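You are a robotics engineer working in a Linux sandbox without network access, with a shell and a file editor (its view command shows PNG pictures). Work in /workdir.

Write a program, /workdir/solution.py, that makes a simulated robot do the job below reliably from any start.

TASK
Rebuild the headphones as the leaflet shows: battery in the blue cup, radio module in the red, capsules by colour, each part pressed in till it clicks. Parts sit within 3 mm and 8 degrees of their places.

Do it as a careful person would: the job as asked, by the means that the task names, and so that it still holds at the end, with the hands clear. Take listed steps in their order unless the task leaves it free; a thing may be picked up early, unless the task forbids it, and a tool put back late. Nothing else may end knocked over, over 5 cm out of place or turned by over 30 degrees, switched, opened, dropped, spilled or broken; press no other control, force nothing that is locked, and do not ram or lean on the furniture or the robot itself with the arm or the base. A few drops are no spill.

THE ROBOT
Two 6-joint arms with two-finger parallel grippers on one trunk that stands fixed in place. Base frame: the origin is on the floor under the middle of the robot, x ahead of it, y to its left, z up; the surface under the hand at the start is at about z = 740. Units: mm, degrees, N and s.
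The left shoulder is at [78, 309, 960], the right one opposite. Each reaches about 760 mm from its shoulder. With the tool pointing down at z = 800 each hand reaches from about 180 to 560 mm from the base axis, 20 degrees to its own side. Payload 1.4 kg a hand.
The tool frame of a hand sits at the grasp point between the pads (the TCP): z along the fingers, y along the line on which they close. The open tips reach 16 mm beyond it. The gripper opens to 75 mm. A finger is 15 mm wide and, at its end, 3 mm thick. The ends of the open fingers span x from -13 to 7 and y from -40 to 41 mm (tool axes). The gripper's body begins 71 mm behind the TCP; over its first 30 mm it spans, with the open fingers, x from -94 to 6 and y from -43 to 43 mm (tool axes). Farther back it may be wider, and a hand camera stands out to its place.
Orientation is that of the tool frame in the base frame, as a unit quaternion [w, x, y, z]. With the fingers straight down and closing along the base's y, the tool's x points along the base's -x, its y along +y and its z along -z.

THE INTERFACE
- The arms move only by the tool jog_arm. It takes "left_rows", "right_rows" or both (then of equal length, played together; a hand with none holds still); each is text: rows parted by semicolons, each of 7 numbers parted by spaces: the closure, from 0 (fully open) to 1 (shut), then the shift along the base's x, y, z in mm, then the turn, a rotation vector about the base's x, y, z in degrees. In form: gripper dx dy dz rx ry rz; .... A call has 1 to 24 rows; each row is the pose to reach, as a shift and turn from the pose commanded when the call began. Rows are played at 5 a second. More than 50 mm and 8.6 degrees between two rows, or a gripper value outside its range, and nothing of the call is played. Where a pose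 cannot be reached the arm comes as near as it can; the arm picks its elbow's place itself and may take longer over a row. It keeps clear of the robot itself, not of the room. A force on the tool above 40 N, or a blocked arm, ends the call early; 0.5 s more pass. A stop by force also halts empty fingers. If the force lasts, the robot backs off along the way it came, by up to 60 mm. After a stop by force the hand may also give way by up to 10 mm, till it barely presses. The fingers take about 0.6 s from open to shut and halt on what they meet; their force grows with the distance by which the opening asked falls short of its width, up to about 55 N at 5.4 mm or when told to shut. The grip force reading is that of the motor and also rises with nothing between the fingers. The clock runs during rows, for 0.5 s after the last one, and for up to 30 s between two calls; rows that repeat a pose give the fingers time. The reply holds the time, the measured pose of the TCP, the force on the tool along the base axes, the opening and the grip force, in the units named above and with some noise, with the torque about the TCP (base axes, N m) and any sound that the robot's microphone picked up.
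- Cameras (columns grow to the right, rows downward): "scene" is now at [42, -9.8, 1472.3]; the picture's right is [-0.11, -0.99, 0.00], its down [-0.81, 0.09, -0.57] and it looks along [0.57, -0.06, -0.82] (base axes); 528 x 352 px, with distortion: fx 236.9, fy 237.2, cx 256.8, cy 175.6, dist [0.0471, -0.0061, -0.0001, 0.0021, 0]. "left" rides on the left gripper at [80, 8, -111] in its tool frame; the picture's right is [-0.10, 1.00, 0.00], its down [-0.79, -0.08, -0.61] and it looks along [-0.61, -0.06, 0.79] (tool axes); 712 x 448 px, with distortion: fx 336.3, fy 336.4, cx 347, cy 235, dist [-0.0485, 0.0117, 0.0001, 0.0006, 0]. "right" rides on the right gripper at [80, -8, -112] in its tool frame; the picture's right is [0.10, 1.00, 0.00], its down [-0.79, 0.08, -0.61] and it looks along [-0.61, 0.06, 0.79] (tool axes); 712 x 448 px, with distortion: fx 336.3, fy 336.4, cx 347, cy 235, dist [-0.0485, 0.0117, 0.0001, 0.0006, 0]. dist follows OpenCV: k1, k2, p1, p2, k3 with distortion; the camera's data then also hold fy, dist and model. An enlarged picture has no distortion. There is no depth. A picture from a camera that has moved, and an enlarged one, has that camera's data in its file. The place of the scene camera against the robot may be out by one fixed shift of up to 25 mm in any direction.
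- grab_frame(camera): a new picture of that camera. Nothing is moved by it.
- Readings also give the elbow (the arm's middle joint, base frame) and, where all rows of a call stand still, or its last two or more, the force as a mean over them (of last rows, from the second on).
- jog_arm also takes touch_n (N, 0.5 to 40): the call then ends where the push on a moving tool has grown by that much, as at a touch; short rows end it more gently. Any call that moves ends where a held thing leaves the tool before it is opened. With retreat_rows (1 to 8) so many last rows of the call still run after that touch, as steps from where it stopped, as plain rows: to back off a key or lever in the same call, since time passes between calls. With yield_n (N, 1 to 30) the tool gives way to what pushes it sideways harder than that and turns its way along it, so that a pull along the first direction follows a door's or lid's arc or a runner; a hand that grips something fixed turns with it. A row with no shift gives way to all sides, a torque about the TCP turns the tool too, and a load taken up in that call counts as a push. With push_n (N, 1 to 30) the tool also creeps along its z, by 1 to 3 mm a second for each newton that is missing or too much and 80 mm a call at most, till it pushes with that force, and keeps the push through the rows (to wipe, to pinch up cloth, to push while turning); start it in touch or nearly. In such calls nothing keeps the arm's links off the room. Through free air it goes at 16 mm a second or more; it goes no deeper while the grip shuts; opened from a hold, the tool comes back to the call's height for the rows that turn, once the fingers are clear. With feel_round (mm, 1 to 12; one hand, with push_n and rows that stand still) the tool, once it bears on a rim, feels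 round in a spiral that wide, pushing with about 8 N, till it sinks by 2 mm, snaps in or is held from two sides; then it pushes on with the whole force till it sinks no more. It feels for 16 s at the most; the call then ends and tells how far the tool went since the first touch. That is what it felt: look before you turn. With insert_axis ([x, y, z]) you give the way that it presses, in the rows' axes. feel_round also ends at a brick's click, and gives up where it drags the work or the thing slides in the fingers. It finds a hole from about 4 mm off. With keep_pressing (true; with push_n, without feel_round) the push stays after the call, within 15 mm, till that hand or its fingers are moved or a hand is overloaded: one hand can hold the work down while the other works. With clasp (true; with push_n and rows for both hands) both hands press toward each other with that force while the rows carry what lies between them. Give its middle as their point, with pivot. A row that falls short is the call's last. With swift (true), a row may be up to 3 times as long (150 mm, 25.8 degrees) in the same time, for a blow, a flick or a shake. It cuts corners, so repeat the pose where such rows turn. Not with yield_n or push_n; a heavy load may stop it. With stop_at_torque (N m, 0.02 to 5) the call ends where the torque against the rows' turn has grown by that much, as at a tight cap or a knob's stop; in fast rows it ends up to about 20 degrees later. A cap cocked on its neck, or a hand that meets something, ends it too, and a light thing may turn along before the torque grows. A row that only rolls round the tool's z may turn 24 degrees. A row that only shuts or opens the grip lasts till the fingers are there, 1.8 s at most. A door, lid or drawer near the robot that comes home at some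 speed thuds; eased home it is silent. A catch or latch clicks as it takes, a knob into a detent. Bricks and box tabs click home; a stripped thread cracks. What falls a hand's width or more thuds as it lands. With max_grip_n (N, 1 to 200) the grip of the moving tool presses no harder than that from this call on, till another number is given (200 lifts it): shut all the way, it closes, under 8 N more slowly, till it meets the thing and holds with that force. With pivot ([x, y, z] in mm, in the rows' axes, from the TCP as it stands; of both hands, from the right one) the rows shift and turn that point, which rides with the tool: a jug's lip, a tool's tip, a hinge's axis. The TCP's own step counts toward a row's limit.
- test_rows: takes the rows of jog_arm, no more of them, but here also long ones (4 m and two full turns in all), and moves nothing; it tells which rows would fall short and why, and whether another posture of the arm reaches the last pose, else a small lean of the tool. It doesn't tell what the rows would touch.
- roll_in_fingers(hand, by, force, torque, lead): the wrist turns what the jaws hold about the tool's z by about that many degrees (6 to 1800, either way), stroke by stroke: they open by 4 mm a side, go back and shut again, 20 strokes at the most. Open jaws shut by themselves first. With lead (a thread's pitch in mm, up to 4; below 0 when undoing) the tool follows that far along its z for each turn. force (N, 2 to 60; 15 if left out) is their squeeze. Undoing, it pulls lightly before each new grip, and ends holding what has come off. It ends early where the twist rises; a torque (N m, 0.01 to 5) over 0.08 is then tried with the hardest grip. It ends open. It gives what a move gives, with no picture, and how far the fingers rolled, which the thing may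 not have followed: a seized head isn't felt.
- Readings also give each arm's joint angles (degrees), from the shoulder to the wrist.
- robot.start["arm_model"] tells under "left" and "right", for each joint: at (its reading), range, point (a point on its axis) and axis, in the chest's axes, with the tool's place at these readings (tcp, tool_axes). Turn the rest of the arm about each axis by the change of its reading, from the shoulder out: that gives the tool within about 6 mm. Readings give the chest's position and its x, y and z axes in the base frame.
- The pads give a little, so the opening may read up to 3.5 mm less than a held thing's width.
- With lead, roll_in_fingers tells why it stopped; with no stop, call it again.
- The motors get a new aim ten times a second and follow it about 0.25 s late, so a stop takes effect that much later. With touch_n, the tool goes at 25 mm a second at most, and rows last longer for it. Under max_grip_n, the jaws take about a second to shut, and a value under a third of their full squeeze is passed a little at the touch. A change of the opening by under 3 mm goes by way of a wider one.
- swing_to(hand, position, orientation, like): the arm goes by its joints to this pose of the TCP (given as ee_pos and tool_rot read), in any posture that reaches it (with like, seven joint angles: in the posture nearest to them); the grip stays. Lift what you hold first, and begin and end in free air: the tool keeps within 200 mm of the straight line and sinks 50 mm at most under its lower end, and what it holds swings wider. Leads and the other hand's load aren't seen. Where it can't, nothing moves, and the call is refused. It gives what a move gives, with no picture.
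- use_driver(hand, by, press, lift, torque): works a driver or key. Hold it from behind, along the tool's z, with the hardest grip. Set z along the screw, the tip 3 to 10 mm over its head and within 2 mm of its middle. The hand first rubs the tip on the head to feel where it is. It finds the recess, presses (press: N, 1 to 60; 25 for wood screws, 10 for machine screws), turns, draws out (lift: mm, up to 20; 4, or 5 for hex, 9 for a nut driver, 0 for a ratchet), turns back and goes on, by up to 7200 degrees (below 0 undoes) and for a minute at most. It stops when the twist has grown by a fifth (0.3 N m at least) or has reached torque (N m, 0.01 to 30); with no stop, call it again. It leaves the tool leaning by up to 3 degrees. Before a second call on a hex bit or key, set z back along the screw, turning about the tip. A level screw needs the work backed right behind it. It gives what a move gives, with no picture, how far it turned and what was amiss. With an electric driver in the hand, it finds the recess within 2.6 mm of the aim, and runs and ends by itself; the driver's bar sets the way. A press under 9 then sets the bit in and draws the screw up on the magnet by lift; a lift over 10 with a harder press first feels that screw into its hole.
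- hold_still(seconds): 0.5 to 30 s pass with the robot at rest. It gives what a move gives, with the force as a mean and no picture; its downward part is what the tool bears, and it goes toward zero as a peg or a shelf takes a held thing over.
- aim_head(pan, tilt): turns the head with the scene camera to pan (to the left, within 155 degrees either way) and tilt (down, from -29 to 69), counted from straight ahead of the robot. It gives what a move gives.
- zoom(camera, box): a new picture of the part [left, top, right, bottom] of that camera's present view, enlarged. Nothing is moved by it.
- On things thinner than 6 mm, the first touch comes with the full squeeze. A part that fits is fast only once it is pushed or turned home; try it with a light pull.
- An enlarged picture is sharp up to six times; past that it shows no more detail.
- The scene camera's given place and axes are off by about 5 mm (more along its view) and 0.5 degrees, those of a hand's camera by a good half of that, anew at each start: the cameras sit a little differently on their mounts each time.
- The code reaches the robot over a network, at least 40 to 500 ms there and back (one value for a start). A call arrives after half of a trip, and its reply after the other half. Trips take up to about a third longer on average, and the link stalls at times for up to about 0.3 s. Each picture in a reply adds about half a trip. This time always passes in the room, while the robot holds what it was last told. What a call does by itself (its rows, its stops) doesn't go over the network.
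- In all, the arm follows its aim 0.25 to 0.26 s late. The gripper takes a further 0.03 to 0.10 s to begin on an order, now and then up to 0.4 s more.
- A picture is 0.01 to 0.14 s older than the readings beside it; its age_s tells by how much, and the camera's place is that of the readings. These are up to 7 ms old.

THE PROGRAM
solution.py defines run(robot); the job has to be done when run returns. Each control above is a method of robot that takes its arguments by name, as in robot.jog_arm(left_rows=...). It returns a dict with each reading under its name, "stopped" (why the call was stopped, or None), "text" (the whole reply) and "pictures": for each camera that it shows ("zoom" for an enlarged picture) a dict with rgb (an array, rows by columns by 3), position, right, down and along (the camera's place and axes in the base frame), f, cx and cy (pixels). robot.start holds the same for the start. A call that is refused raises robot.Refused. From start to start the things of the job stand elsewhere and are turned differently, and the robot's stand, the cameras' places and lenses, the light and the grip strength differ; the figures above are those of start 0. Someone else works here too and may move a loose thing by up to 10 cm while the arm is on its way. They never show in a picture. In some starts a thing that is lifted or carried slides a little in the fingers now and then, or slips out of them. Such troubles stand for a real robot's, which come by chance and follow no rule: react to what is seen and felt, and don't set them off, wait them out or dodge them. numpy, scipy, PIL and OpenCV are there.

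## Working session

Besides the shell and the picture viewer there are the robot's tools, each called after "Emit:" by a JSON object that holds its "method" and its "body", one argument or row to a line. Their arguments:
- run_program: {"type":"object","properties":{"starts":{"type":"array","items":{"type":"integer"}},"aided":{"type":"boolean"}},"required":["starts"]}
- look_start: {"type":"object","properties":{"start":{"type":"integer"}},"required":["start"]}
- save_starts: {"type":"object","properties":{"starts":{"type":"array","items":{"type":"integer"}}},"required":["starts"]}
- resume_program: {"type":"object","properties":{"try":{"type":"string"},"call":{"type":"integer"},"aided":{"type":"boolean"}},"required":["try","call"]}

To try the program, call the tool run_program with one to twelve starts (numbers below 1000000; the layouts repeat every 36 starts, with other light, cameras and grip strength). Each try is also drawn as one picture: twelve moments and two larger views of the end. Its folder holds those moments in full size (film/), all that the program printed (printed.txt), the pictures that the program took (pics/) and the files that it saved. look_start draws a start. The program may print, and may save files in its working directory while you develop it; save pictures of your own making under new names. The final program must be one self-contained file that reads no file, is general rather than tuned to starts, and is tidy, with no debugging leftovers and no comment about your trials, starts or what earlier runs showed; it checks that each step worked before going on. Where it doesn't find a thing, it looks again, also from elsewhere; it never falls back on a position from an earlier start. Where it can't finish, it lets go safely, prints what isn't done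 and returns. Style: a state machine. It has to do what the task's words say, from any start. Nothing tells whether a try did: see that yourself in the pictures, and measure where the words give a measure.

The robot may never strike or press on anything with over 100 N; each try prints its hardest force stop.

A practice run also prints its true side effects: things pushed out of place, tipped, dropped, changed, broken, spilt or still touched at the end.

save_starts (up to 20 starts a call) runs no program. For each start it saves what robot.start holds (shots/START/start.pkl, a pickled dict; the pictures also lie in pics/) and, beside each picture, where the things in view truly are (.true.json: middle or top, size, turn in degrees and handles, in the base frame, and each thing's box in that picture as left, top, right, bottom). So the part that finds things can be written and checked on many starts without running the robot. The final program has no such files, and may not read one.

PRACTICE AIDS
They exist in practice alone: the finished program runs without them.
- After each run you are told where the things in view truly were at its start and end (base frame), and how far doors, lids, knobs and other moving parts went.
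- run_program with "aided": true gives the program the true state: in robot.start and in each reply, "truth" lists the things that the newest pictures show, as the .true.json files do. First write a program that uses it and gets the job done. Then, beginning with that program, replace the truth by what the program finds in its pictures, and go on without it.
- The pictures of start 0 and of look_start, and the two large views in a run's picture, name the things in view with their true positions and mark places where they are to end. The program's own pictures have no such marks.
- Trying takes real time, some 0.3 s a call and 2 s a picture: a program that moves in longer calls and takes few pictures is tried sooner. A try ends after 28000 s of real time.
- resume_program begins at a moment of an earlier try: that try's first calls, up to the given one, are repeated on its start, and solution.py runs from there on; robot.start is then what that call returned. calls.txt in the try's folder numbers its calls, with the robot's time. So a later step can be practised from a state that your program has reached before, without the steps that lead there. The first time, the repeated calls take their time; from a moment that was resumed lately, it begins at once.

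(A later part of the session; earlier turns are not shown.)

Emit:
{"method": "run_program", "body": {
  "starts": [61,5003,5006,5009,5012,5015,5018,5021,5024,5027,5031,5035],
  "aided": true
}}

```text
start 61: the program ran to its end; ended at 1976 s after 703 calls; force stops 0; side effects: none; picture: runs/040_start61/film.png
truly, at the start (base frame, mm): bare headphone frame middle [584.0, 36.0, 753.0], turned -87.0 degrees; headphone battery middle [384.0, 178.0, 746.0], turned 88.0 degrees; radio module middle [393.0, -79.0, 746.0], turned -130.0 degrees; baffle ring middle [494.0, 273.0, 748.0], turned -106.0 degrees; blue speaker capsule middle [399.0, 259.0, 748.0], turned -180.0 degrees; ear pad middle [648.0, 213.0, 753.0], turned -96.0 degrees; baffle ring middle [399.0, 40.0, 748.0], turned -63.0 degrees; red speaker capsule middle [362.0, -210.0, 748.0], turned 177.0 degrees; ear pad middle [582.0, -166.0, 753.0], turned 168.0 degrees; headband cushion middle [438.0, -162.0, 753.0], turned -51.0 degrees; wheelhouse middle [480.0, -395.0, 755.0], turned -105.0 degrees; wheelhouse roof middle [495.0, -322.0, 751.0], turned -70.0 degrees; model sea base middle [522.0, -620.0, 756.0], turned -90.0 degrees; blue tape gun middle [514.0, 499.0, 769.0], turned 10.0 degrees; deckhouse middle [625.0, -365.0, 755.0], turned -28.0 degrees
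truly, at the end (base frame, mm): bare headphone frame middle [586.0, 37.0, 753.0], turned -86.0 degrees; headphone battery middle [527.0, 96.0, 751.0], turned 93.0 degrees; radio module middle [534.0, -30.0, 750.0], turned -87.0 degrees; baffle ring middle [494.0, 273.0, 748.0], turned -106.0 degrees; blue speaker capsule middle [399.0, 259.0, 748.0], turned -180.0 degrees; ear pad middle [648.0, 213.0, 753.0], turned -96.0 degrees; baffle ring middle [399.0, 40.0, 748.0], turned -63.0 degrees; red speaker capsule middle [362.0, -210.0, 748.0], turned 177.0 degrees; ear pad middle [582.0, -166.0, 753.0], turned 168.0 degrees; headband cushion middle [438.0, -162.0, 753.0], turned -51.0 degrees; wheelhouse middle [480.0, -395.0, 755.0], turned -105.0 degrees; brown carton right bottom flap middle [410.0, 710.0, 744.0], turned to -0.0 degrees (shut 90.0, open 0.0); brown carton back bottom flap middle [406.0, 740.0, 751.0], turned to 0.0 degrees (shut 90.0, open 0.0); blue tape gun middle [514.0, 499.0, 769.0], turned 10.0 degrees; model sea base middle [522.0, -620.0, 756.0], turned -90.0 degrees; wheelhouse roof middle [495.0, -322.0, 751.0], turned -70.0 degrees
truly, parts that move: brown carton back wall turns from 90 (shut) to 0 (open) degrees: 178 at the start, 178 to 178 on the way, 178 at the end; brown carton right top flap turns from 90 (shut) to 0 (open) degrees: -0 at the start, -0 to -0 on the way, -0 at the end; brown carton back bottom flap turns from 90 (shut) to 0 (open) degrees: 0 at the start, 0 to 0 on the way, 0 at the end; brown carton right wall turns from 90 (shut) to 0 (open) degrees: 2 at the start, 2 to 2 on the way, 2 at the end; brown carton right bottom flap turns from 90 (shut) to 0 (open) degrees: -0 at the start, -0 to -0 on the way,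 -0 at the end
Not done: radio module (red), baffle ring (blue), baffle ring (red), blue capsule (blue), red capsule (red), ear pad (blue), ear pad (red), cushion (band)

start 5003: the program ran to its end; ended at 700 s after 507 calls; force stops 0; side effects: none; picture: runs/040_start5003/film.png
truly, at the start (base frame, mm): bare headphone frame middle [590.0, -33.0, 753.0], turned -87.0 degrees; headphone battery middle [435.0, 48.0, 746.0], turned 73.0 degrees; radio module middle [434.0, -83.0, 746.0], turned -12.0 degrees; baffle ring middle [583.0, 152.0, 748.0], turned 80.0 degrees; blue speaker capsule middle [388.0, 229.0, 748.0], turned -58.0 degrees; ear pad middle [588.0, 279.0, 753.0], turned -104.0 degrees; baffle ring middle [483.0, -217.0, 748.0], turned 155.0 degrees; red speaker capsule middle [363.0, -205.0, 748.0], turned 138.0 degrees; ear pad middle [628.0, -234.0, 753.0], turned -134.0 degrees; headband cushion middle [437.0, 136.0, 753.0], turned 161.0 degrees; blue tape gun middle [514.0, 449.0, 769.0], turned 10.0 degrees; brown carton right bottom flap middle [410.0, 660.0, 744.0], turned to -0.0 degrees (shut 90.0, open 0.0); brown carton back bottom flap middle [406.0, 690.0, 751.0], turned to 0.0 degrees (shut 90.0, open 0.0); wheelhouse roof middle [495.0, -372.0, 751.0], turned -70.0 degrees; brown carton back wall middle [490.0, 690.0, 751.0], turned to 178.0 degrees (shut 90.0, open 0.0); wheelhouse middle [480.0, -445.0, 755.0], turned -105.0 degrees
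truly, at the end (base frame, mm): bare headphone frame middle [588.0, -37.0, 753.0], turned -83.0 degrees; headphone battery middle [525.0, 18.0, 751.0], turned 97.0 degrees; radio module middle [540.0, -107.0, 751.0], turned -84.0 degrees; baffle ring middle [529.0, 16.0, 772.0], turned 69.0 degrees; blue speaker capsule middle [388.0, 229.0, 748.0], turned -58.0 degrees; ear pad middle [588.0, 279.0, 753.0], turned -104.0 degrees; baffle ring middle [416.0, -3.0, 748.0], turned 114.0 degrees; red speaker capsule middle [363.0, -205.0, 748.0], turned 138.0 degrees; ear pad middle [628.0, -234.0, 753.0], turned -134.0 degrees; headband cushion middle [437.0, 136.0, 753.0], turned 161.0 degrees; brown carton right bottom flap middle [410.0, 660.0, 744.0], turned to -0.0 degrees (shut 90.0, open 0.0); brown carton back bottom flap middle [406.0, 690.0, 751.0], turned to 0.0 degrees (shut 90.0, open 0.0); wheelhouse middle [480.0, -445.0, 755.0], turned -105.0 degrees; blue tape gun middle [514.0, 449.0, 769.0], turned 10.0 degrees; brown carton right wall middle [490.0, 660.0, 744.0], turned to 2.0 degrees (shut 90.0, open 0.0); wheelhouse roof middle [495.0, -372.0, 751.0], turned -70.0 degrees
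truly, parts that move: brown carton right bottom flap turns from 90 (shut) to 0 (open) degrees: -0 at the start, -0 to -0 on the way, -0 at the end; brown carton back bottom flap turns from 90 (shut) to 0 (open) degrees: 0 at the start, 0 to 0 on the way, 0 at the end; brown carton back wall turns from 90 (shut) to 0 (open) degrees: 178 at the start, 178 to 178 on the way, 178 at the end; brown carton front bottom flap turns from 90 (shut) to 0 (open) degrees: 0 at the start, 0 to 0 on the way, 0 at the end; brown carton right wall turns from 90 (shut) to 0 (open) degrees: 2 at the start, 2 to 2 on the way, 2 at the end
The baffle ring has left the fingers and is looked for.
The baffle ring has left the fingers and is looked for.
The baffle ring has left the fingers and is looked for.
Not done: baffle ring (blue), baffle ring (red), blue capsule (blue), red capsule (red), ear pad (blue), ear pad (red), cushion (band)

start 5006: the program ran to its end; ended at 483 s after 365 calls; force stops 0; side effects: none; picture: runs/040_start5006/film.png
truly, at the start (base frame, mm): bare headphone frame middle [468.0, -113.0, 753.0], turned -90.0 degrees; headphone battery middle [304.0, -56.0, 746.0], turned 81.0 degrees; radio module middle [237.0, -102.0, 746.0], turned -166.0 degrees; baffle ring middle [395.0, 145.0, 748.0], turned 65.0 degrees; blue speaker capsule middle [261.0, 124.0, 748.0], turned -25.0 degrees; ear pad middle [535.0, 82.0, 753.0], turned -70.0 degrees; baffle ring middle [359.0, -312.0, 748.0], turned 50.0 degrees; red speaker capsule middle [250.0, -242.0, 748.0], turned 75.0 degrees; ear pad middle [490.0, -298.0, 753.0], turned 168.0 degrees; headband cushion middle [299.0, 32.0, 753.0], turned -104.0 degrees; wheelhouse roof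 middle [395.0, -472.0, 751.0], turned -70.0 degrees; wheelhouse middle [380.0, -545.0, 755.0], turned -105.0 degrees; deckhouse middle [525.0, -515.0, 755.0], turned -28.0 degrees; model buoy middle [600.0, -590.0, 759.0], turned -90.0 degrees; blue tape gun middle [414.0, 349.0, 769.0], turned 10.0 degrees
truly, at the end (base frame, mm): bare headphone frame middle [469.0, -115.0, 753.0], turned -89.0 degrees; baffle ring middle [412.0, -52.0, 769.0], turned 12.0 degrees; blue speaker capsule middle [412.0, -52.0, 778.0], turned -77.0 degrees; ear pad middle [412.0, -52.0, 788.0], turned -88.0 degrees; baffle ring middle [414.0, -178.0, 769.0], turned 98.0 degrees; red speaker capsule middle [414.0, -178.0, 778.0], turned 62.0 degrees; ear pad middle [414.0, -178.0, 788.0], turned -70.0 degrees; headband cushion middle [557.0, -113.0, 756.0], turned -89.0 degrees; brown carton back bottom flap middle [306.0, 590.0, 751.0], turned to 0.0 degrees (shut 90.0, open 0.0); wheelhouse middle [380.0, -545.0, 755.0], turned -105.0 degrees; wheelhouse roof middle [395.0, -472.0, 751.0], turned -70.0 degrees; brown carton back wall middle [390.0, 590.0, 751.0], turned to 178.0 degrees (shut 90.0, open 0.0); brown carton front bottom flap middle [306.0, 730.0, 742.0], turned to 0.0 degrees (shut 90.0, open 0.0); blue tape gun middle [414.0, 349.0, 769.0], turned 10.0 degrees; brown carton back top flap middle [474.0, 590.0, 751.0], turned to 0.0 degrees (shut 90.0, open 0.0); brown carton left bottom flap middle [310.0, 760.0, 748.0], turned to 0.0 degrees (shut 90.0, open 0.0)
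truly, parts that move: brown carton back bottom flap turns from 90 (shut) to 0 (open) degrees: 0 at the start, 0 to 0 on the way, 0 at the end; brown carton back wall turns from 90 (shut) to 0 (open) degrees: 178 at the start, 178 to 178 on the way, 178 at the end; brown carton front bottom flap turns from 90 (shut) to 0 (open) degrees: 0 at the start, 0 to 0 on the way, 0 at the end; brown carton left bottom flap turns from 90 (shut) to 0 (open) degrees: 0 at the start, 0 to 0 on the way, 0 at the end; brown carton back top flap turns from 90 (shut) to 0 (open) degrees: 0 at the start, 0 to 0 on the way, 0 at the end; brown carton right bottom flap turns from 90 (shut) to 0 (open) degrees: -0 at the start, -0 to -0 on the way, -0 at the end; brown carton right wall turns from 90 (shut) to 0 (open) degrees: 2 at the start, 2 to 2 on the way, 2 at the end; brown carton right top flap turns from 90 (shut) to 0 (open) degrees: -0 at the start, -0 to -0 on the way, -0 at the end
The headphones are rebuilt.

start 5009: the program ran to its end; ended at 695 s after 403 calls; force stops 0; side effects: none; picture: runs/040_start5009/film.png
truly, at the start (base frame, mm): bare headphone frame middle [478.0, 28.0, 753.0], turned -83.0 degrees; headphone battery middle [234.0, 188.0, 746.0], turned -86.0 degrees; radio module middle [285.0, -23.0, 746.0], turned 115.0 degrees; baffle ring middle [403.0, 270.0, 748.0], turned -106.0 degrees; blue speaker capsule middle [293.0, 266.0, 748.0], turned 142.0 degrees; ear pad middle [535.0, 272.0, 753.0], turned -93.0 degrees; baffle ring middle [358.0, -190.0, 748.0], turned 118.0 degrees; red speaker capsule middle [251.0, -189.0, 748.0], turned 78.0 degrees; ear pad middle [482.0, -187.0, 753.0], turned -5.0 degrees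; headband cushion middle [274.0, 61.0, 753.0], turned 178.0 degrees; wheelhouse roof middle [395.0, -322.0, 751.0], turned -70.0 degrees; wheelhouse middle [380.0, -395.0, 755.0], turned -105.0 degrees; deckhouse middle [525.0, -365.0, 755.0], turned -28.0 degrees; model buoy middle [600.0, -440.0, 759.0], turned -90.0 degrees
truly, at the end (base frame, mm): bare headphone frame middle [483.0, 24.0, 753.0], turned -83.0 degrees; baffle ring middle [420.0, 79.0, 769.0], turned -30.0 degrees; blue speaker capsule middle [420.0, 79.0, 778.0], turned 177.0 degrees; ear pad middle [420.0, 79.0, 788.0], turned -153.0 degrees; baffle ring middle [436.0, -46.0, 769.0], turned 154.0 degrees; red speaker capsule middle [436.0, -46.0, 778.0], turned 114.0 degrees; ear pad middle [436.0, -46.0, 788.0], turned -29.0 degrees; headband cushion middle [571.0, 35.0, 756.0], turned -83.0 degrees; blue tape gun middle [414.0, 499.0, 769.0], turned 10.0 degrees; wheelhouse middle [380.0, -395.0, 755.0], turned -105.0 degrees; model sea base middle [422.0, -620.0, 756.0], turned -90.0 degrees; brown carton right bottom flap middle [310.0, 710.0, 744.0], turned to -0.0 degrees (shut 90.0, open 0.0); brown carton back bottom flap middle [306.0, 740.0, 751.0], turned to 0.0 degrees (shut 90.0, open 0.0); brown carton right wall middle [390.0, 710.0, 744.0], turned to 2.0 degrees (shut 90.0, open 0.0); wheelhouse roof middle [395.0, -322.0, 751.0], turned -70.0 degrees; brown carton back wall middle [390.0, 740.0, 751.0], turned to 178.0 degrees (shut 90.0, open 0.0)
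truly, parts that move: brown carton right bottom flap turns from 90 (shut) to 0 (open) degrees: -0 at the start, -0 to -0 on the way, -0 at the end; brown carton back bottom flap turns from 90 (shut) to 0 (open) degrees: 0 at the start, 0 to 0 on the way, 0 at the end; brown carton back wall turns from 90 (shut) to 0 (open) degrees: 178 at the start, 178 to 178 on the way, 178 at the end; brown carton right wall turns from 90 (shut) to 0 (open) degrees: 2 at the start, 2 to 2 on the way, 2 at the end; brown carton back top flap turns from 90 (shut) to 0 (open) degrees: 0 at the start, 0 to 0 on the way, 0 at the end
The headphones are rebuilt.

start 5012: the program ran to its end; ended at 746 s after 417 calls; force stops 0; side effects: none; picture: runs/040_start5012/film.png
truly, at the start (base frame, mm): bare headphone frame middle [583.0, -11.0, 753.0], turned -89.0 degrees; headphone battery middle [451.0, 191.0, 746.0], turned 51.0 degrees; radio module middle [422.0, -137.0, 746.0], turned -24.0 degrees; baffle ring middle [551.0, 261.0, 748.0], turned -136.0 degrees; blue speaker capsule middle [441.0, 279.0, 748.0], turned 89.0 degrees; ear pad middle [679.0, 166.0, 753.0], turned 85.0 degrees; baffle ring middle [521.0, -206.0, 748.0], turned -71.0 degrees; red speaker capsule middle [424.0, -216.0, 748.0], turned -1.0 degrees; ear pad middle [718.0, -209.0, 753.0], turned -89.0 degrees; headband cushion middle [411.0, -41.0, 753.0], turned -13.0 degrees; wheelhouse roof middle [545.0, -372.0, 751.0], turned -70.0 degrees; wheelhouse middle [530.0, -445.0, 755.0], turned -105.0 degrees; deckhouse middle [675.0, -415.0, 755.0], turned -28.0 degrees
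truly, at the end (base frame, mm): bare headphone frame middle [511.0, 84.0, 753.0], turned -13.0 degrees; baffle ring middle [437.0, 43.0, 769.0], turned -47.0 degrees; blue speaker capsule middle [437.0, 43.0, 778.0], turned 137.0 degrees; ear pad middle [437.0, 43.0, 788.0], turned 137.0 degrees; baffle ring middle [560.0, 15.0, 769.0], turned 55.0 degrees; red speaker capsule middle [560.0, 15.0, 778.0], turned 179.0 degrees; ear pad middle [560.0, 15.0, 788.0], turned 17.0 degrees; headband cushion middle [531.0, 170.0, 756.0], turned -13.0 degrees; brown carton back bottom flap middle [456.0, 690.0, 751.0], turned to 0.0 degrees (shut 90.0, open 0.0); wheelhouse middle [530.0, -445.0, 755.0], turned -105.0 degrees; wheelhouse roof middle [545.0, -372.0, 751.0], turned -70.0 degrees; brown carton right wall middle [540.0, 660.0, 744.0], turned to 2.0 degrees (shut 90.0, open 0.0); blue tape gun middle [564.0, 449.0, 769.0], turned 10.0 degrees; brown carton back wall middle [540.0, 690.0, 751.0], turned to 178.0 degrees (shut 90.0, open 0.0); model sea base middle [572.0, -670.0, 756.0], turned -90.0 degrees; brown carton back top flap middle [624.0, 690.0, 751.0], turned to 0.0 degrees (shut 90.0, open 0.0)
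truly, parts that move: brown carton back bottom flap turns from 90 (shut) to 0 (open) degrees: 0 at the start, 0 to 0 on the way, 0 at the end; brown carton right wall turns from 90 (shut) to 0 (open) degrees: 2 at the start, 2 to 2 on the way, 2 at the end; brown carton back wall turns from 90 (shut) to 0 (open) degrees: 178 at the start, 178 to 178 on the way, 178 at the end; brown carton right bottom flap turns from 90 (shut) to 0 (open) degrees: -0 at the start, -0 to -0 on the way, -0 at the end; brown carton back top flap turns from 90 (shut) to 0 (open) degrees: 0 at the start, 0 to 0 on the way, 0 at the end
The headphones are rebuilt.

start 5015: the program ran to its end; ended at 2650 s after 855 calls; force stops 0; side effects: none; picture: runs/040_start5015/film.png
truly, at the start (base frame, mm): bare headphone frame middle [564.0, -96.0, 753.0], turned -92.0 degrees; headphone battery middle [363.0, 34.0, 746.0], turned -9.0 degrees; radio module middle [356.0, -221.0, 746.0], turned -160.0 degrees; baffle ring middle [480.0, 169.0, 748.0], turned -76.0 degrees; blue speaker capsule middle [359.0, 176.0, 748.0], turned 0.0 degrees; ear pad middle [620.0, 115.0, 753.0], turned -94.0 degrees; baffle ring middle [510.0, -279.0, 748.0], turned -96.0 degrees; red speaker capsule middle [365.0, -310.0, 748.0], turned -168.0 degrees; ear pad middle [638.0, -291.0, 753.0], turned -8.0 degrees; headband cushion middle [398.0, -72.0, 753.0], turned 4.0 degrees; wheelhouse roof middle [495.0, -472.0, 751.0], turned -70.0 degrees; wheelhouse middle [480.0, -545.0, 755.0], turned -105.0 degrees; blue tape gun middle [514.0, 349.0, 769.0], turned 10.0 degrees
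truly, at the end (base frame, mm): bare headphone frame middle [512.0, -133.0, 753.0], turned -74.0 degrees; baffle ring middle [441.0, -88.0, 769.0], turned -9.0 degrees; blue speaker capsule middle [441.0, -88.0, 778.0], turned 4.0 degrees; ear pad middle [441.0, -88.0, 788.0], turned -100.0 degrees; baffle ring middle [475.0, -209.0, 769.0], turned -91.0 degrees; red speaker capsule middle [472.0, -209.0, 783.0], turned -121.0 degrees; ear pad middle [475.0, -209.0, 788.0], turned -47.0 degrees; headband cushion middle [522.0, 12.0, 753.0], turned 55.0 degrees; brown carton back bottom flap middle [406.0, 590.0, 751.0], turned to 0.0 degrees (shut 90.0, open 0.0); wheelhouse middle [480.0, -545.0, 755.0], turned -105.0 degrees; brown carton right wall middle [490.0, 560.0, 744.0], turned to 2.0 degrees (shut 90.0, open 0.0); brown carton back wall middle [490.0, 590.0, 751.0], turned to 178.0 degrees (shut 90.0, open 0.0); wheelhouse roof middle [495.0, -472.0, 751.0], turned -70.0 degrees; brown carton front bottom flap middle [406.0, 730.0, 742.0], turned to 0.0 degrees (shut 90.0, open 0.0); brown carton left bottom flap middle [410.0, 760.0, 748.0], turned to 0.0 degrees (shut 90.0, open 0.0); blue tape gun middle [514.0, 349.0, 769.0], turned 10.0 degrees
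truly, parts that move: brown carton right bottom flap turns from 90 (shut) to 0 (open) degrees: -0 at the start, -0 to -0 on the way, -0 at the end; brown carton back bottom flap turns from 90 (shut) to 0 (open) degrees: 0 at the start, 0 to 0 on the way, 0 at the end; brown carton right wall turns from 90 (shut) to 0 (open) degrees: 2 at the start, 2 to 2 on the way, 2 at the end; brown carton back wall turns from 90 (shut) to 0 (open) degrees: 178 at the start, 178 to 178 on the way, 178 at the end; brown carton right top flap turns from 90 (shut) to 0 (open) degrees: -0 at the start, -0 to -0 on the way, -0 at the end; brown carton front bottom flap turns from 90 (shut) to 0 (open) degrees: 0 at the start, 0 to 0 on the way, 0 at the end; brown carton left bottom flap turns from 90 (shut) to 0 (open) degrees: 0 at the start, 0 to 0 on the way, 0 at the end; brown carton back top flap turns from 90 (shut) to 0 (open) degrees: 0 at the start, 0 to 0 on the way, 0 at the end
The ear pad has left the fingers and is looked for.
Not done: ear pad (red), cushion (band)

start 5018: the program ran to its end; ended at 557 s after 378 calls; force stops 0; side effects: none; picture: runs/040_start5018/film.png
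truly, at the start (base frame, mm): bare headphone frame middle [472.0, -97.0, 753.0], turned -81.0 degrees; headphone battery middle [273.0, 86.0, 746.0], turned -132.0 degrees; radio module middle [247.0, -100.0, 746.0], turned 46.0 degrees; baffle ring middle [399.0, 102.0, 748.0], turned 81.0 degrees; blue speaker capsule middle [303.0, 187.0, 748.0], turned -115.0 degrees; ear pad middle [530.0, 115.0, 753.0], turned -86.0 degrees; baffle ring middle [357.0, -363.0, 748.0], turned -96.0 degrees; red speaker capsule middle [306.0, -262.0, 748.0], turned -86.0 degrees; ear pad middle [494.0, -328.0, 753.0], turned -79.0 degrees; headband cushion middle [311.0, -118.0, 753.0], turned -101.0 degrees; blue tape gun middle [414.0, 349.0, 769.0], turned 10.0 degrees; brown carton right bottom flap middle [310.0, 560.0, 744.0], turned to -0.0 degrees (shut 90.0, open 0.0); brown carton right wall middle [390.0, 560.0, 744.0], turned to 2.0 degrees (shut 90.0, open 0.0); brown carton back bottom flap middle [306.0, 590.0, 751.0], turned to 0.0 degrees (shut 90.0, open 0.0); brown carton back wall middle [390.0, 590.0, 751.0], turned to 178.0 degrees (shut 90.0, open 0.0); brown carton right top flap middle [470.0, 560.0, 744.0], turned to -0.0 degrees (shut 90.0, open 0.0)
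truly, at the end (base frame, mm): bare headphone frame middle [439.0, -220.0, 753.0], turned -146.0 degrees; baffle ring middle [459.0, -139.0, 769.0], turned -25.0 degrees; blue speaker capsule middle [459.0, -139.0, 778.0], turned 57.0 degrees; ear pad middle [459.0, -139.0, 788.0], turned -171.0 degrees; baffle ring middle [355.0, -209.0, 769.0], turned -162.0 degrees; red speaker capsule middle [355.0, -209.0, 778.0], turned -93.0 degrees; ear pad middle [355.0, -209.0, 788.0], turned -107.0 degrees; headband cushion middle [488.0, -293.0, 756.0], turned -146.0 degrees; brown carton right bottom flap middle [310.0, 560.0, 744.0], turned to -0.0 degrees (shut 90.0, open 0.0); brown carton back bottom flap middle [306.0, 590.0, 751.0], turned to 0.0 degrees (shut 90.0, open 0.0); wheelhouse middle [380.0, -545.0, 755.0], turned -105.0 degrees; brown carton right wall middle [390.0, 560.0, 744.0], turned to 2.0 degrees (shut 90.0, open 0.0); wheelhouse roof middle [395.0, -472.0, 751.0], turned -70.0 degrees; brown carton back wall middle [390.0, 590.0, 751.0], turned to 178.0 degrees (shut 90.0, open 0.0); brown carton front bottom flap middle [306.0, 730.0, 742.0], turned to 0.0 degrees (shut 90.0, open 0.0); brown carton back top flap middle [474.0, 590.0, 751.0], turned to 0.0 degrees (shut 90.0, open 0.0)
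truly, parts that move: brown carton right bottom flap turns from 90 (shut) to 0 (open) degrees: -0 at the start, -0 to -0 on the way, -0 at the end; brown carton right wall turns from 90 (shut) to 0 (open) degrees: 2 at the start, 2 to 2 on the way, 2 at the end; brown carton back bottom flap turns from 90 (shut) to 0 (open) degrees: 0 at the start, 0 to 0 on the way, 0 at the end; brown carton back wall turns from 90 (shut) to 0 (open) degrees: 178 at the start, 178 to 178 on the way, 178 at the end; brown carton right top flap turns from 90 (shut) to 0 (open) degrees: -0 at the start, -0 to -0 on the way, -0 at the end; brown carton front bottom flap turns from 90 (shut) to 0 (open) degrees: 0 at the start, 0 to 0 on the way, 0 at the end; brown carton back top flap turns from 90 (shut) to 0 (open) degrees: 0 at the start, 0 to 0 on the way, 0 at the end
The headphones are rebuilt.

start 5021: the program ran to its end; ended at 512 s after 370 calls; force stops 0; side effects: none; picture: runs/040_start5021/film.png
truly, at the start (base frame, mm): bare headphone frame middle [482.0, 40.0, 753.0], turned 1.0 degrees; headphone battery middle [332.0, 208.0, 746.0], turned 167.0 degrees; radio module middle [270.0, -19.0, 746.0], turned 74.0 degrees; baffle ring middle [435.0, 280.0, 748.0], turned -11.0 degrees; blue speaker capsule middle [306.0, 276.0, 748.0], turned -146.0 degrees; ear pad middle [595.0, 246.0, 753.0], turned 127.0 degrees; baffle ring middle [407.0, -224.0, 748.0], turned -13.0 degrees; red speaker capsule middle [287.0, -215.0, 748.0], turned 121.0 degrees; ear pad middle [583.0, -205.0, 753.0], turned -95.0 degrees; headband cushion middle [339.0, 82.0, 753.0], turned -100.0 degrees; wheelhouse roof middle [445.0, -372.0, 751.0], turned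 -70.0 degrees; wheelhouse middle [430.0, -445.0, 755.0], turned -105.0 degrees; blue tape gun middle [464.0, 449.0, 769.0], turned 10.0 degrees; deckhouse middle [575.0, -415.0, 755.0], turned -28.0 degrees
truly, at the end (base frame, mm): bare headphone frame middle [482.0, 42.0, 753.0], turned 1.0 degrees; baffle ring middle [420.0, -16.0, 769.0], turned -166.0 degrees; blue speaker capsule middle [420.0, -16.0, 778.0], turned -109.0 degrees; ear pad middle [420.0, -16.0, 788.0], turned 105.0 degrees; baffle ring middle [546.0, -13.0, 769.0], turned 30.0 degrees; red speaker capsule middle [546.0, -13.0, 778.0], turned 56.0 degrees; ear pad middle [546.0, -13.0, 788.0], turned -88.0 degrees; headband cushion middle [479.0, 130.0, 756.0], turned 2.0 degrees; wheelhouse middle [430.0, -445.0, 755.0], turned -105.0 degrees; brown carton back bottom flap middle [356.0, 690.0, 751.0], turned to 0.0 degrees (shut 90.0, open 0.0); blue tape gun middle [464.0, 449.0, 769.0], turned 10.0 degrees; wheelhouse roof middle [445.0, -372.0, 751.0], turned -70.0 degrees; brown carton back wall middle [440.0, 690.0, 751.0], turned to 178.0 degrees (shut 90.0, open 0.0); model sea base middle [472.0, -670.0, 756.0], turned -90.0 degrees; brown carton back top flap middle [524.0, 690.0, 751.0], turned to 0.0 degrees (shut 90.0, open 0.0); deckhouse middle [575.0, -415.0, 755.0], turned -28.0 degrees
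truly, parts that move: brown carton back bottom flap turns from 90 (shut) to 0 (open) degrees: 0 at the start, 0 to 0 on the way, 0 at the end; brown carton front bottom flap turns from 90 (shut) to 0 (open) degrees: 0 at the start, 0 to 0 on the way, 0 at the end; brown carton left bottom flap turns from 90 (shut) to 0 (open) degrees: 0 at the start, 0 to 0 on the way, 0 at the end; brown carton back wall turns from 90 (shut) to 0 (open) degrees: 178 at the start, 178 to 178 on the way, 178 at the end; brown carton back top flap turns from 90 (shut) to 0 (open) degrees: 0 at the start, 0 to 0 on the way, 0 at the end; brown carton right bottom flap turns from 90 (shut) to 0 (open) degrees: -0 at the start, -0 to -0 on the way, -0 at the end; brown carton right wall turns from 90 (shut) to 0 (open) degrees: 2 at the start, 2 to 2 on the way, 2 at the end
The headphones are rebuilt.

start 5024: the program ran to its end; ended at 667 s after 385 calls; force stops 0; side effects: none; picture: runs/040_start5024/film.png
truly, at the start (base frame, mm): bare headphone frame middle [562.0, -8.0, 753.0], turned -86.0 degrees; headphone battery middle [384.0, 59.0, 746.0], turned 116.0 degrees; radio module middle [378.0, -93.0, 746.0], turned -44.0 degrees; baffle ring middle [510.0, 184.0, 748.0], turned 78.0 degrees; blue speaker capsule middle [383.0, 275.0, 748.0], turned -163.0 degrees; ear pad middle [657.0, 187.0, 753.0], turned 0.0 degrees; baffle ring middle [453.0, -233.0, 748.0], turned -125.0 degrees; red speaker capsule middle [350.0, -271.0, 748.0], turned 10.0 degrees; ear pad middle [600.0, -214.0, 753.0], turned -3.0 degrees; headband cushion middle [394.0, 2.0, 753.0], turned 15.0 degrees; wheelhouse roof middle [495.0, -372.0, 751.0], turned -70.0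 degrees; wheelhouse middle [480.0, -445.0, 755.0], turned -105.0 degrees; blue tape gun middle [514.0, 449.0, 769.0], turned 10.0 degrees; brown carton right bottom flap middle [410.0, 660.0, 744.0], turned to -0.0 degrees (shut 90.0, open 0.0); brown carton back bottom flap middle [406.0, 690.0, 751.0], turned to 0.0 degrees (shut 90.0, open 0.0); deckhouse middle [625.0, -415.0, 755.0], turned -28.0 degrees
truly, at the end (base frame, mm): bare headphone frame middle [484.0, 138.0, 753.0], turned -11.0 degrees; baffle ring middle [412.0, 95.0, 769.0], turned 173.0 degrees; blue speaker capsule middle [412.0, 95.0, 778.0], turned -152.0 degrees; ear pad middle [412.0, 95.0, 788.0], turned 67.0 degrees; baffle ring middle [536.0, 71.0, 769.0], turned 111.0 degrees; red speaker capsule middle [536.0, 71.0, 778.0], turned 77.0 degrees; ear pad middle [536.0, 71.0, 788.0], turned 78.0 degrees; headband cushion middle [501.0, 225.0, 756.0], turned -11.0 degrees; brown carton back bottom flap middle [406.0, 690.0, 751.0], turned to 0.0 degrees (shut 90.0, open 0.0); wheelhouse middle [480.0, -445.0, 755.0], turned -105.0 degrees; blue tape gun middle [514.0, 449.0, 769.0], turned 10.0 degrees; brown carton back wall middle [490.0, 690.0, 751.0], turned to 178.0 degrees (shut 90.0, open 0.0); wheelhouse roof middle [495.0, -372.0, 751.0], turned -70.0 degrees; model sea base middle [522.0, -670.0, 756.0], turned -90.0 degrees; brown carton back top flap middle [574.0, 690.0, 751.0], turned to 0.0 degrees (shut 90.0, open 0.0); brown carton left bottom flap middle [410.0, 860.0, 748.0], turned to 0.0 degrees (shut 90.0, open 0.0)
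truly, parts that move: brown carton right bottom flap turns from 90 (shut) to 0 (open) degrees: -0 at the start, -0 to -0 on the way, -0 at the end; brown carton back bottom flap turns from 90 (shut) to 0 (open) degrees: 0 at the start, 0 to 0 on the way, 0 at the end; brown carton back wall turns from 90 (shut) to 0 (open) degrees: 178 at the start, 178 to 178 on the way, 178 at the end; brown carton front bottom flap turns from 90 (shut) to 0 (open) degrees: 0 at the start, 0 to 0 on the way, 0 at the end; brown carton right wall turns from 90 (shut) to 0 (open) degrees: 2 at the start, 2 to 2 on the way, 2 at the end; brown carton back top flap turns from 90 (shut) to 0 (open) degrees: 0 at the start, 0 to 0 on the way, 0 at the end; brown carton left bottom flap turns from 90 (shut) to 0 (open) degrees: 0 at the start, 0 to 0 on the way, 0 at the end
The headphones are rebuilt.

start 5027: the program ran to its end; ended at 609 s after 386 calls; force stops 0; side effects: none; picture: runs/040_start5027/film.png
truly, at the start (base frame, mm): bare headphone frame middle [451.0, 0.0, 753.0], turned -90.0 degrees; headphone battery middle [312.0, 152.0, 746.0], turned 168.0 degrees; radio module middle [320.0, -90.0, 746.0], turned -80.0 degrees; baffle ring middle [387.0, 284.0, 748.0], turned -42.0 degrees; blue speaker capsule middle [244.0, 320.0, 748.0], turned -99.0 degrees; ear pad middle [533.0, 198.0, 753.0], turned 7.0 degrees; baffle ring middle [334.0, -221.0, 748.0], turned 74.0 degrees; red speaker capsule middle [241.0, -230.0, 748.0], turned 68.0 degrees; ear pad middle [532.0, -177.0, 753.0], turned 168.0 degrees; headband cushion middle [266.0, -25.0, 753.0], turned 13.0 degrees; wheelhouse roof middle [395.0, -372.0, 751.0], turned -70.0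 degrees; wheelhouse middle [380.0, -445.0, 755.0], turned -105.0 degrees; deckhouse middle [525.0, -415.0, 755.0], turned -28.0 degrees; headphone leaflet middle [717.0, -5.0, 873.0], turned -87.0 degrees; blue tape gun middle [414.0, 449.0, 769.0], turned 10.0 degrees; model buoy middle [600.0, -490.0, 759.0], turned -90.0 degrees
truly, at the end (base frame, mm): bare headphone frame middle [450.0, 2.0, 753.0], turned -89.0 degrees; baffle ring middle [393.0, 64.0, 769.0], turned -95.0 degrees; blue speaker capsule middle [393.0, 64.0, 778.0], turned -125.0 degrees; ear pad middle [393.0, 64.0, 788.0], turned 74.0 degrees; baffle ring middle [395.0, -62.0, 769.0], turned 61.0 degrees; red speaker capsule middle [395.0, -62.0, 778.0], turned 161.0 degrees; ear pad middle [395.0, -62.0, 788.0], turned -116.0 degrees; headband cushion middle [539.0, 3.0, 756.0], turned -89.0 degrees; wheelhouse middle [380.0, -445.0, 755.0], turned -105.0 degrees; brown carton right bottom flap middle [310.0, 660.0, 744.0], turned to -0.0 degrees (shut 90.0, open 0.0); brown carton back bottom flap middle [306.0, 690.0, 751.0], turned to 0.0 degrees (shut 90.0, open 0.0); blue tape gun middle [414.0, 449.0, 769.0], turned 10.0 degrees; brown carton right wall middle [390.0, 660.0, 744.0], turned to 2.0 degrees (shut 90.0, open 0.0); wheelhouse roof middle [395.0, -372.0, 751.0], turned -70.0 degrees; brown carton back wall middle [390.0, 690.0, 751.0], turned to 178.0 degrees (shut 90.0, open 0.0); model sea base middle [422.0, -670.0, 756.0], turned -90.0 degrees
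truly, parts that move: brown carton back bottom flap turns from 90 (shut) to 0 (open) degrees: 0 at the start, 0 to 0 on the way, 0 at the end; brown carton back top flap turns from 90 (shut) to 0 (open) degrees: 0 at the start, 0 to 0 on the way, 0 at the end; brown carton right bottom flap turns from 90 (shut) to 0 (open) degrees: -0 at the start, -0 to -0 on the way, -0 at the end; brown carton right wall turns from 90 (shut) to 0 (open) degrees: 2 at the start, 2 to 2 on the way, 2 at the end; brown carton back wall turns from 90 (shut) to 0 (open) degrees: 178 at the start, 178 to 178 on the way, 178 at the end
The headphones are rebuilt.

start 5031: the program ran to its end; ended at 885 s after 506 calls; force stops 0; side effects: none; picture: runs/040_start5031/film.png
truly, at the start (base frame, mm): bare headphone frame middle [568.0, -96.0, 753.0], turned -8.0 degrees; headphone battery middle [512.0, 119.0, 746.0], turned -126.0 degrees; radio module middle [401.0, -186.0, 746.0], turned 110.0 degrees; baffle ring middle [513.0, 207.0, 748.0], turned 98.0 degrees; blue speaker capsule middle [399.0, 215.0, 748.0], turned -74.0 degrees; ear pad middle [662.0, 152.0, 753.0], turned 111.0 degrees; baffle ring middle [540.0, -280.0, 748.0], turned 25.0 degrees; red speaker capsule middle [407.0, -263.0, 748.0], turned -101.0 degrees; ear pad middle [689.0, -291.0, 753.0], turned 147.0 degrees; headband cushion middle [419.0, -70.0, 753.0], turned -86.0 degrees; brown carton right bottom flap middle [460.0, 610.0, 744.0], turned to -0.0 degrees (shut 90.0, open 0.0); blue tape gun middle [564.0, 399.0, 769.0], turned 10.0 degrees; brown carton back bottom flap middle [456.0, 640.0, 751.0], turned to 0.0 degrees (shut 90.0, open 0.0); wheelhouse roof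 middle [545.0, -422.0, 751.0], turned -70.0 degrees; brown carton right wall middle [540.0, 610.0, 744.0], turned to 2.0 degrees (shut 90.0, open 0.0); brown carton back wall middle [540.0, 640.0, 751.0], turned to 178.0 degrees (shut 90.0, open 0.0)
truly, at the end (base frame, mm): bare headphone frame middle [548.0, -77.0, 753.0], turned 1.0 degrees; baffle ring middle [612.0, -132.0, 769.0], turned 40.0 degrees; blue speaker capsule middle [486.0, -135.0, 778.0], turned -158.0 degrees; ear pad middle [486.0, -135.0, 788.0], turned 89.0 degrees; baffle ring middle [486.0, -135.0, 769.0], turned 46.0 degrees; red speaker capsule middle [612.0, -132.0, 778.0], turned -41.0 degrees; ear pad middle [612.0, -132.0, 788.0], turned 153.0 degrees; headband cushion middle [547.0, 11.0, 756.0], turned 1.0 degrees; brown carton right bottom flap middle [460.0, 610.0, 744.0], turned to -0.0 degrees (shut 90.0, open 0.0); brown carton back bottom flap middle [456.0, 640.0, 751.0], turned to 0.0 degrees (shut 90.0, open 0.0); wheelhouse middle [530.0, -495.0, 755.0], turned -105.0 degrees; wheelhouse roof middle [545.0, -422.0, 751.0], turned -70.0 degrees; brown carton back wall middle [540.0, 640.0, 751.0], turned to 178.0 degrees (shut 90.0, open 0.0); brown carton front bottom flap middle [456.0, 780.0, 742.0], turned to 0.0 degrees (shut 90.0, open 0.0); blue tape gun middle [564.0, 399.0, 769.0], turned 10.0 degrees; brown carton left bottom flap middle [460.0, 810.0, 748.0], turned to 0.0 degrees (shut 90.0, open 0.0)
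truly, parts that move: brown carton right bottom flap turns from 90 (shut) to 0 (open) degrees: -0 at the start, -0 to -0 on the way, -0 at the end; brown carton back bottom flap turns from 90 (shut) to 0 (open) degrees: 0 at the start, 0 to 0 on the way, 0 at the end; brown carton right wall turns from 90 (shut) to 0 (open) degrees: 2 at the start, 2 to 2 on the way, 2 at the end; brown carton back wall turns from 90 (shut) to 0 (open) degrees: 178 at the start, 178 to 178 on the way, 178 at the end; brown carton front bottom flap turns from 90 (shut) to 0 (open) degrees: 0 at the start, 0 to 0 on the way, 0 at the end; brown carton left bottom flap turns from 90 (shut) to 0 (open) degrees: 0 at the start, 0 to 0 on the way, 0 at the end
The headphones are rebuilt.

start 5035: the program ran to its end; ended at 618 s after 438 calls; force stops 0; side effects: none; picture: runs/040_start5035/film.png
truly, at the start (base frame, mm): bare headphone frame middle [517.0, 8.0, 753.0], turned -92.0 degrees; headphone battery middle [358.0, 192.0, 746.0], turned 88.0 degrees; radio module middle [327.0, -20.0, 746.0], turned -101.0 degrees; baffle ring middle [446.0, 200.0, 748.0], turned 108.0 degrees; blue speaker capsule middle [318.0, 296.0, 748.0], turned 60.0 degrees; ear pad middle [582.0, 231.0, 753.0], turned -142.0 degrees; baffle ring middle [451.0, -178.0, 748.0], turned 73.0 degrees; red speaker capsule middle [328.0, -121.0, 748.0], turned 178.0 degrees; ear pad middle [608.0, -173.0, 753.0], turned -87.0 degrees; headband cushion middle [317.0, 98.0, 753.0], turned 35.0 degrees; wheelhouse roof middle [445.0, -372.0, 751.0], turned -70.0 degrees; wheelhouse middle [430.0, -445.0, 755.0], turned -105.0 degrees; blue tape gun middle [464.0, 449.0, 769.0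], turned 10.0 degrees; deckhouse middle [575.0, -415.0, 755.0], turned -28.0 degrees
truly, at the end (base frame, mm): bare headphone frame middle [480.0, 113.0, 753.0], turned -11.0 degrees; baffle ring middle [408.0, 70.0, 769.0], turned -79.0 degrees; blue speaker capsule middle [408.0, 70.0, 778.0], turned 147.0 degrees; ear pad middle [408.0, 70.0, 788.0], turned -57.0 degrees; baffle ring middle [531.0, 46.0, 769.0], turned -78.0 degrees; red speaker capsule middle [531.0, 46.0, 778.0], turned 31.0 degrees; ear pad middle [531.0, 46.0, 788.0], turned 51.0 degrees; headband cushion middle [497.0, 200.0, 756.0], turned -11.0 degrees; wheelhouse middle [430.0, -445.0, 755.0], turned -105.0 degrees; brown carton back bottom flap middle [356.0, 690.0, 751.0], turned to 0.0 degrees (shut 90.0, open 0.0); blue tape gun middle [464.0, 449.0, 769.0], turned 10.0 degrees; brown carton back wall middle [440.0, 690.0, 751.0], turned to 178.0 degrees (shut 90.0, open 0.0); wheelhouse roof middle [445.0, -372.0, 751.0], turned -70.0 degrees; model sea base middle [472.0, -670.0, 756.0], turned -90.0 degrees; brown carton back top flap middle [524.0, 690.0, 751.0], turned to 0.0 degrees (shut 90.0, open 0.0); deckhouse middle [575.0, -415.0, 755.0], turned -28.0 degrees
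truly, parts that move: brown carton back wall turns from 90 (shut) to 0 (open) degrees: 178 at the start, 178 to 178 on the way, 178 at the end; brown carton back top flap turns from 90 (shut) to 0 (open) degrees: 0 at the start, 0 to 0 on the way, 0 at the end; brown carton front bottom flap turns from 90 (shut) to 0 (open) degrees: 0 at the start, 0 to 0 on the way, 0 at the end; brown carton back bottom flap turns from 90 (shut) to 0 (open) degrees: 0 at the start, 0 to 0 on the way, 0 at the end; brown carton right bottom flap turns from 90 (shut) to 0 (open) degrees: -0 at the start, -0 to -0 on the way, -0 at the end; brown carton right wall turns from 90 (shut) to 0 (open) degrees: 2 at the start, 2 to 2 on the way, 2 at the end; brown carton left bottom flap turns from 90 (shut) to 0 (open) degrees: 0 at the start, 0 to 0 on the way, 0 at the end
The headphones are rebuilt.
```

```bash
cd /workdir; python3 dev/brief.py 040 | cut -c1-420 | awk '{k=substr($0,1,60); if(k==p){n++; next} if(n) print "   (x"n+1")"; n=0; p=k; print}' | head -70
```

```text
040_start5003  [battery l26] [radio mod r0] 
 baffle ri l19 #113 search(baffl T) 
 baffle ri l32 #128 STOP(stopped in row 10 (left hand): the held thing left) RECOVER SCAN #134 search(baffl F) NOTE aloft baffle ring True 0.99 177 [532.4 20. 763.8 -10.5 -4.3 -3.3] cpu 0.7 
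 baffle ri l19 
 baffle ri l19 #150 search(baffl F) 
 baffle ri r26 WITHDRAW WITHDRAW PUT_BACK SET_DOWN 
   (x2)
 baffle ri r32 WITHDRAW WITHDRAW PUT_BACK SET_DOWN 
 baffle ri r32 #300 STOP(stopped in row 12 (right hand): the held thing lef) NOTE travel failed [ 5.2 49.4 2.7 -0.5 -0.6 -5.5] RECOVER SCAN #305 search(baffl F) NOTE aloft baffle ring True 1.00 177 [ 522.7 -113.9 765.6 0. 0. -6.6] cpu 0.9 
 baffle ri r32 NOTE slid [ 1.4 -0.1 -1.1 0.6 -0. 0.1] WITHDRAW WITHDRAW PUT_BACK SET_DOWN 
 baffle ri l0 RECOVER SCAN #366 search(baffl T) 
 baffle ri l0 #381 search(frame F) PUT_BACK SET_DOWN HUNT #401 search(frame T) #401 search(baffl F) #401 search(baffl F) 
 baffle ri l19 
   (x2)
 baffle ri l19 WITHDRAW WITHDRAW PUT_BACK SET_DOWN 
 baffle ri l0 WITHDRAW WITHDRAW PUT_BACK SET_DOWN GIVE_UP END real 983 cpu 40
040_start5006  [battery r0] [radio mod r0] [baffle ri l0] [baffle ri r0] [blue caps r10] [red capsu r0] [ear pad l0] 
 ear pad r0 insert: snap APPROACH insert: snap FINISH END real 653 cpu 22
040_start5009  [battery l0] [radio mod r10] [baffle ri l0] [baffle ri r0] [blue caps l0] [red capsu r0] [ear pad l0] [ear pad r0] 
 cushion r0 [ 2. -243. 0. 0. -0. 64.] #322 search(cushi T) 
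 cushion l0 [ -26. -201. 0. 0. -0. 42.] SET_DOWN APPROACH insert: snap FINISH END real 862 cpu 23
040_start5012  [battery l19] [radio mod r19] [baffle ri l0] [baffle ri r0] [blue caps l19] [red capsu r0] 
 ear pad l30 [-136. 32. 0. 0. 0. 0.] [ear pad l10] 
 ear pad r-30 [-139. -18. 0. 0. 0. 0.] [ear pad r0] 
 frame l10 [-34. 33. 0. -0. -0. 77.] APPROACH insert: snap FINISH END real 920 cpu 25
040_start5015 
 battery r19 #39 search(batte F) HUNT #43 search(batte T) [battery r19] [radio mod r0] [baffle ri l26] [baffle ri r0] [blue caps r26] [red capsu r10] [ear pad l32] 
 ear pad r26 insert: snap pop NOCLICK 
 ear pad r0 #333 held(T 0.64 [-2.9, -1.0, 2.5, 0.7, -5.6, -0.1]) NOTE slid [-2.9 -1. 2.5 0.7 -5.6 -0.1] #337 held(T 0.68 [-1.2, -0.5, 2.5, 1.4, -1.5, 0.6]) NOTE slid [-1.2 -0.5 2.5 1.4 -1.5 0.6] #337 search(frame F) PUT_BACK SET_DOWN PUT_BACK SET_DOWN PUT_BACK SET_DOWN PUT_BACK SET_DOWN PUT_BACK #358SHORT SET_DOWN PUT_BACK SET_DOWN PUT_BACK SET_DOWN PUT_BACK SET_DOWN PUT_BACK #375 STOP(stopped in row 23 (right hand):
040_start5018  [battery r0] [radio mod r0] [baffle ri l0] [baffle ri r0] [blue caps l0] [red capsu r0] [ear pad l0] [ear pad r0] 
 frame r19 [-24. -65. 0. 0. -0. -60.] APPROACH insert: snap FINISH END real 765 cpu 25
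040_start5021  [battery l10] [radio mod r26] [baffle ri l0] [baffle ri r26] [blue caps l0] [red capsu r26] [ear pad l0] 
 ear pad r26 #294 search(ear T) 
 ear pad r26 insert: snap APPROACH insert: snap FINISH END real 694 cpu 25
040_start5024  [battery l10] [radio mod r10] [baffle ri l0] 
 baffle ri r0 insert: o snap [blue caps l0] [red capsu r19] [ear pad l32] 
 ear pad r0 #299 held(T 0.57 [-2.6, -0.2, -0.6, 0.4, 0.1, -1.2]) insert: snap 
 frame l10 [-42. 102. 0. -0. 0. 79.] APPROACH insert: snap FINISH END real 840 cpu 25
040_start5027  [battery l0] [radio mod r10] [baffle ri l0] [baffle ri r0] [blue caps l0] [red capsu r0] [ear pad l0] [ear pad r0] 
 cushion l0 [146. 268. -0. 0. -0. 11.] SET_DOWN APPROACH insert: snap FINISH END real 799 cpu 22
040_start5031  [battery r32] 
 radio mod r26 insert: o o snap [baffle ri r0] 
 frame r10 [ 3. 153. 0. 0. 0. 65.] 
 baffle ri l32 #169 held(T 0.69 [-0.1, -0.6, 0.0, -0.2, -0.7, 0.5]) insert: snap 
 blue caps l32 insert: o o o o WITHDRAW insert: o o o o WITHDRAW PUT_BACK SET_DOWN 
 blue caps r32 insert: o snap 
 frame r19 [ -22. -136. 0. 0. -0. -61.] [red capsu r26] [ear pad l32] 
 ear pad r-30 [-140. 0. 0. 0. 0. 0.] 
 ear pad r26 insert: snap APPROACH insert: snap FINISH END real 1147 cpu 36
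040_start5035 
 battery l0 #45 search(batte F) HUNT #49 search(batte T) [battery l10] [radio mod r0] [baffle ri l0] 
 baffle ri r0 insert: o snap [blue caps l0] [red capsu r0] 
 ear pad l0 #291 held(T 0.77 [6.0, 3.3, 10.6, -9.8, 7.4, 0.6]) NOTE slid [ 6. 3.3 10.6 -9.8 7.4 0.6] PUT_BACK SET_DOWN [ear pad l0] [ear pad r0] 
 frame l0 [-2. 56. 0. -0. 0. 88.] APPROACH insert: snap FINISH END real 839 cpu 31
040_start61  [battery l10] 
 radio mod r26 #87SHORT NOTE travel failed [16.5 2.9 25.1 1.9 -3.2 -0.2] PUT_BACK SET_DOWN 
 radio mod r19 #113 held(T 0.62 [0.8, 0.0, 0.1, -0.0, -0.0, 0.1]) NOTE travel failed [11.5 4.9 25.2 1.7 -3.4 -0.3] PUT_BACK SET_DOWN 
 radio mod l32 #155 held(T 0.57 [-0.2, -0.0, -0.0, -0.0, 0.0, 0.1]) insert: snap pop NOCLICK #174 search(radio F) HUNT #178 search(radio F) #178 search(radio F) SCAN #185 search(radio F) #185 search(radio F) #185 search(radio F) #188 search(radio F) #188 search(radio F) #188 search(radio F) #192 search(radio F) #192 search(radio F) #192 search(radio F) #198 search(radio F) #198 search(radio F) #198 search(radio F) #2
```

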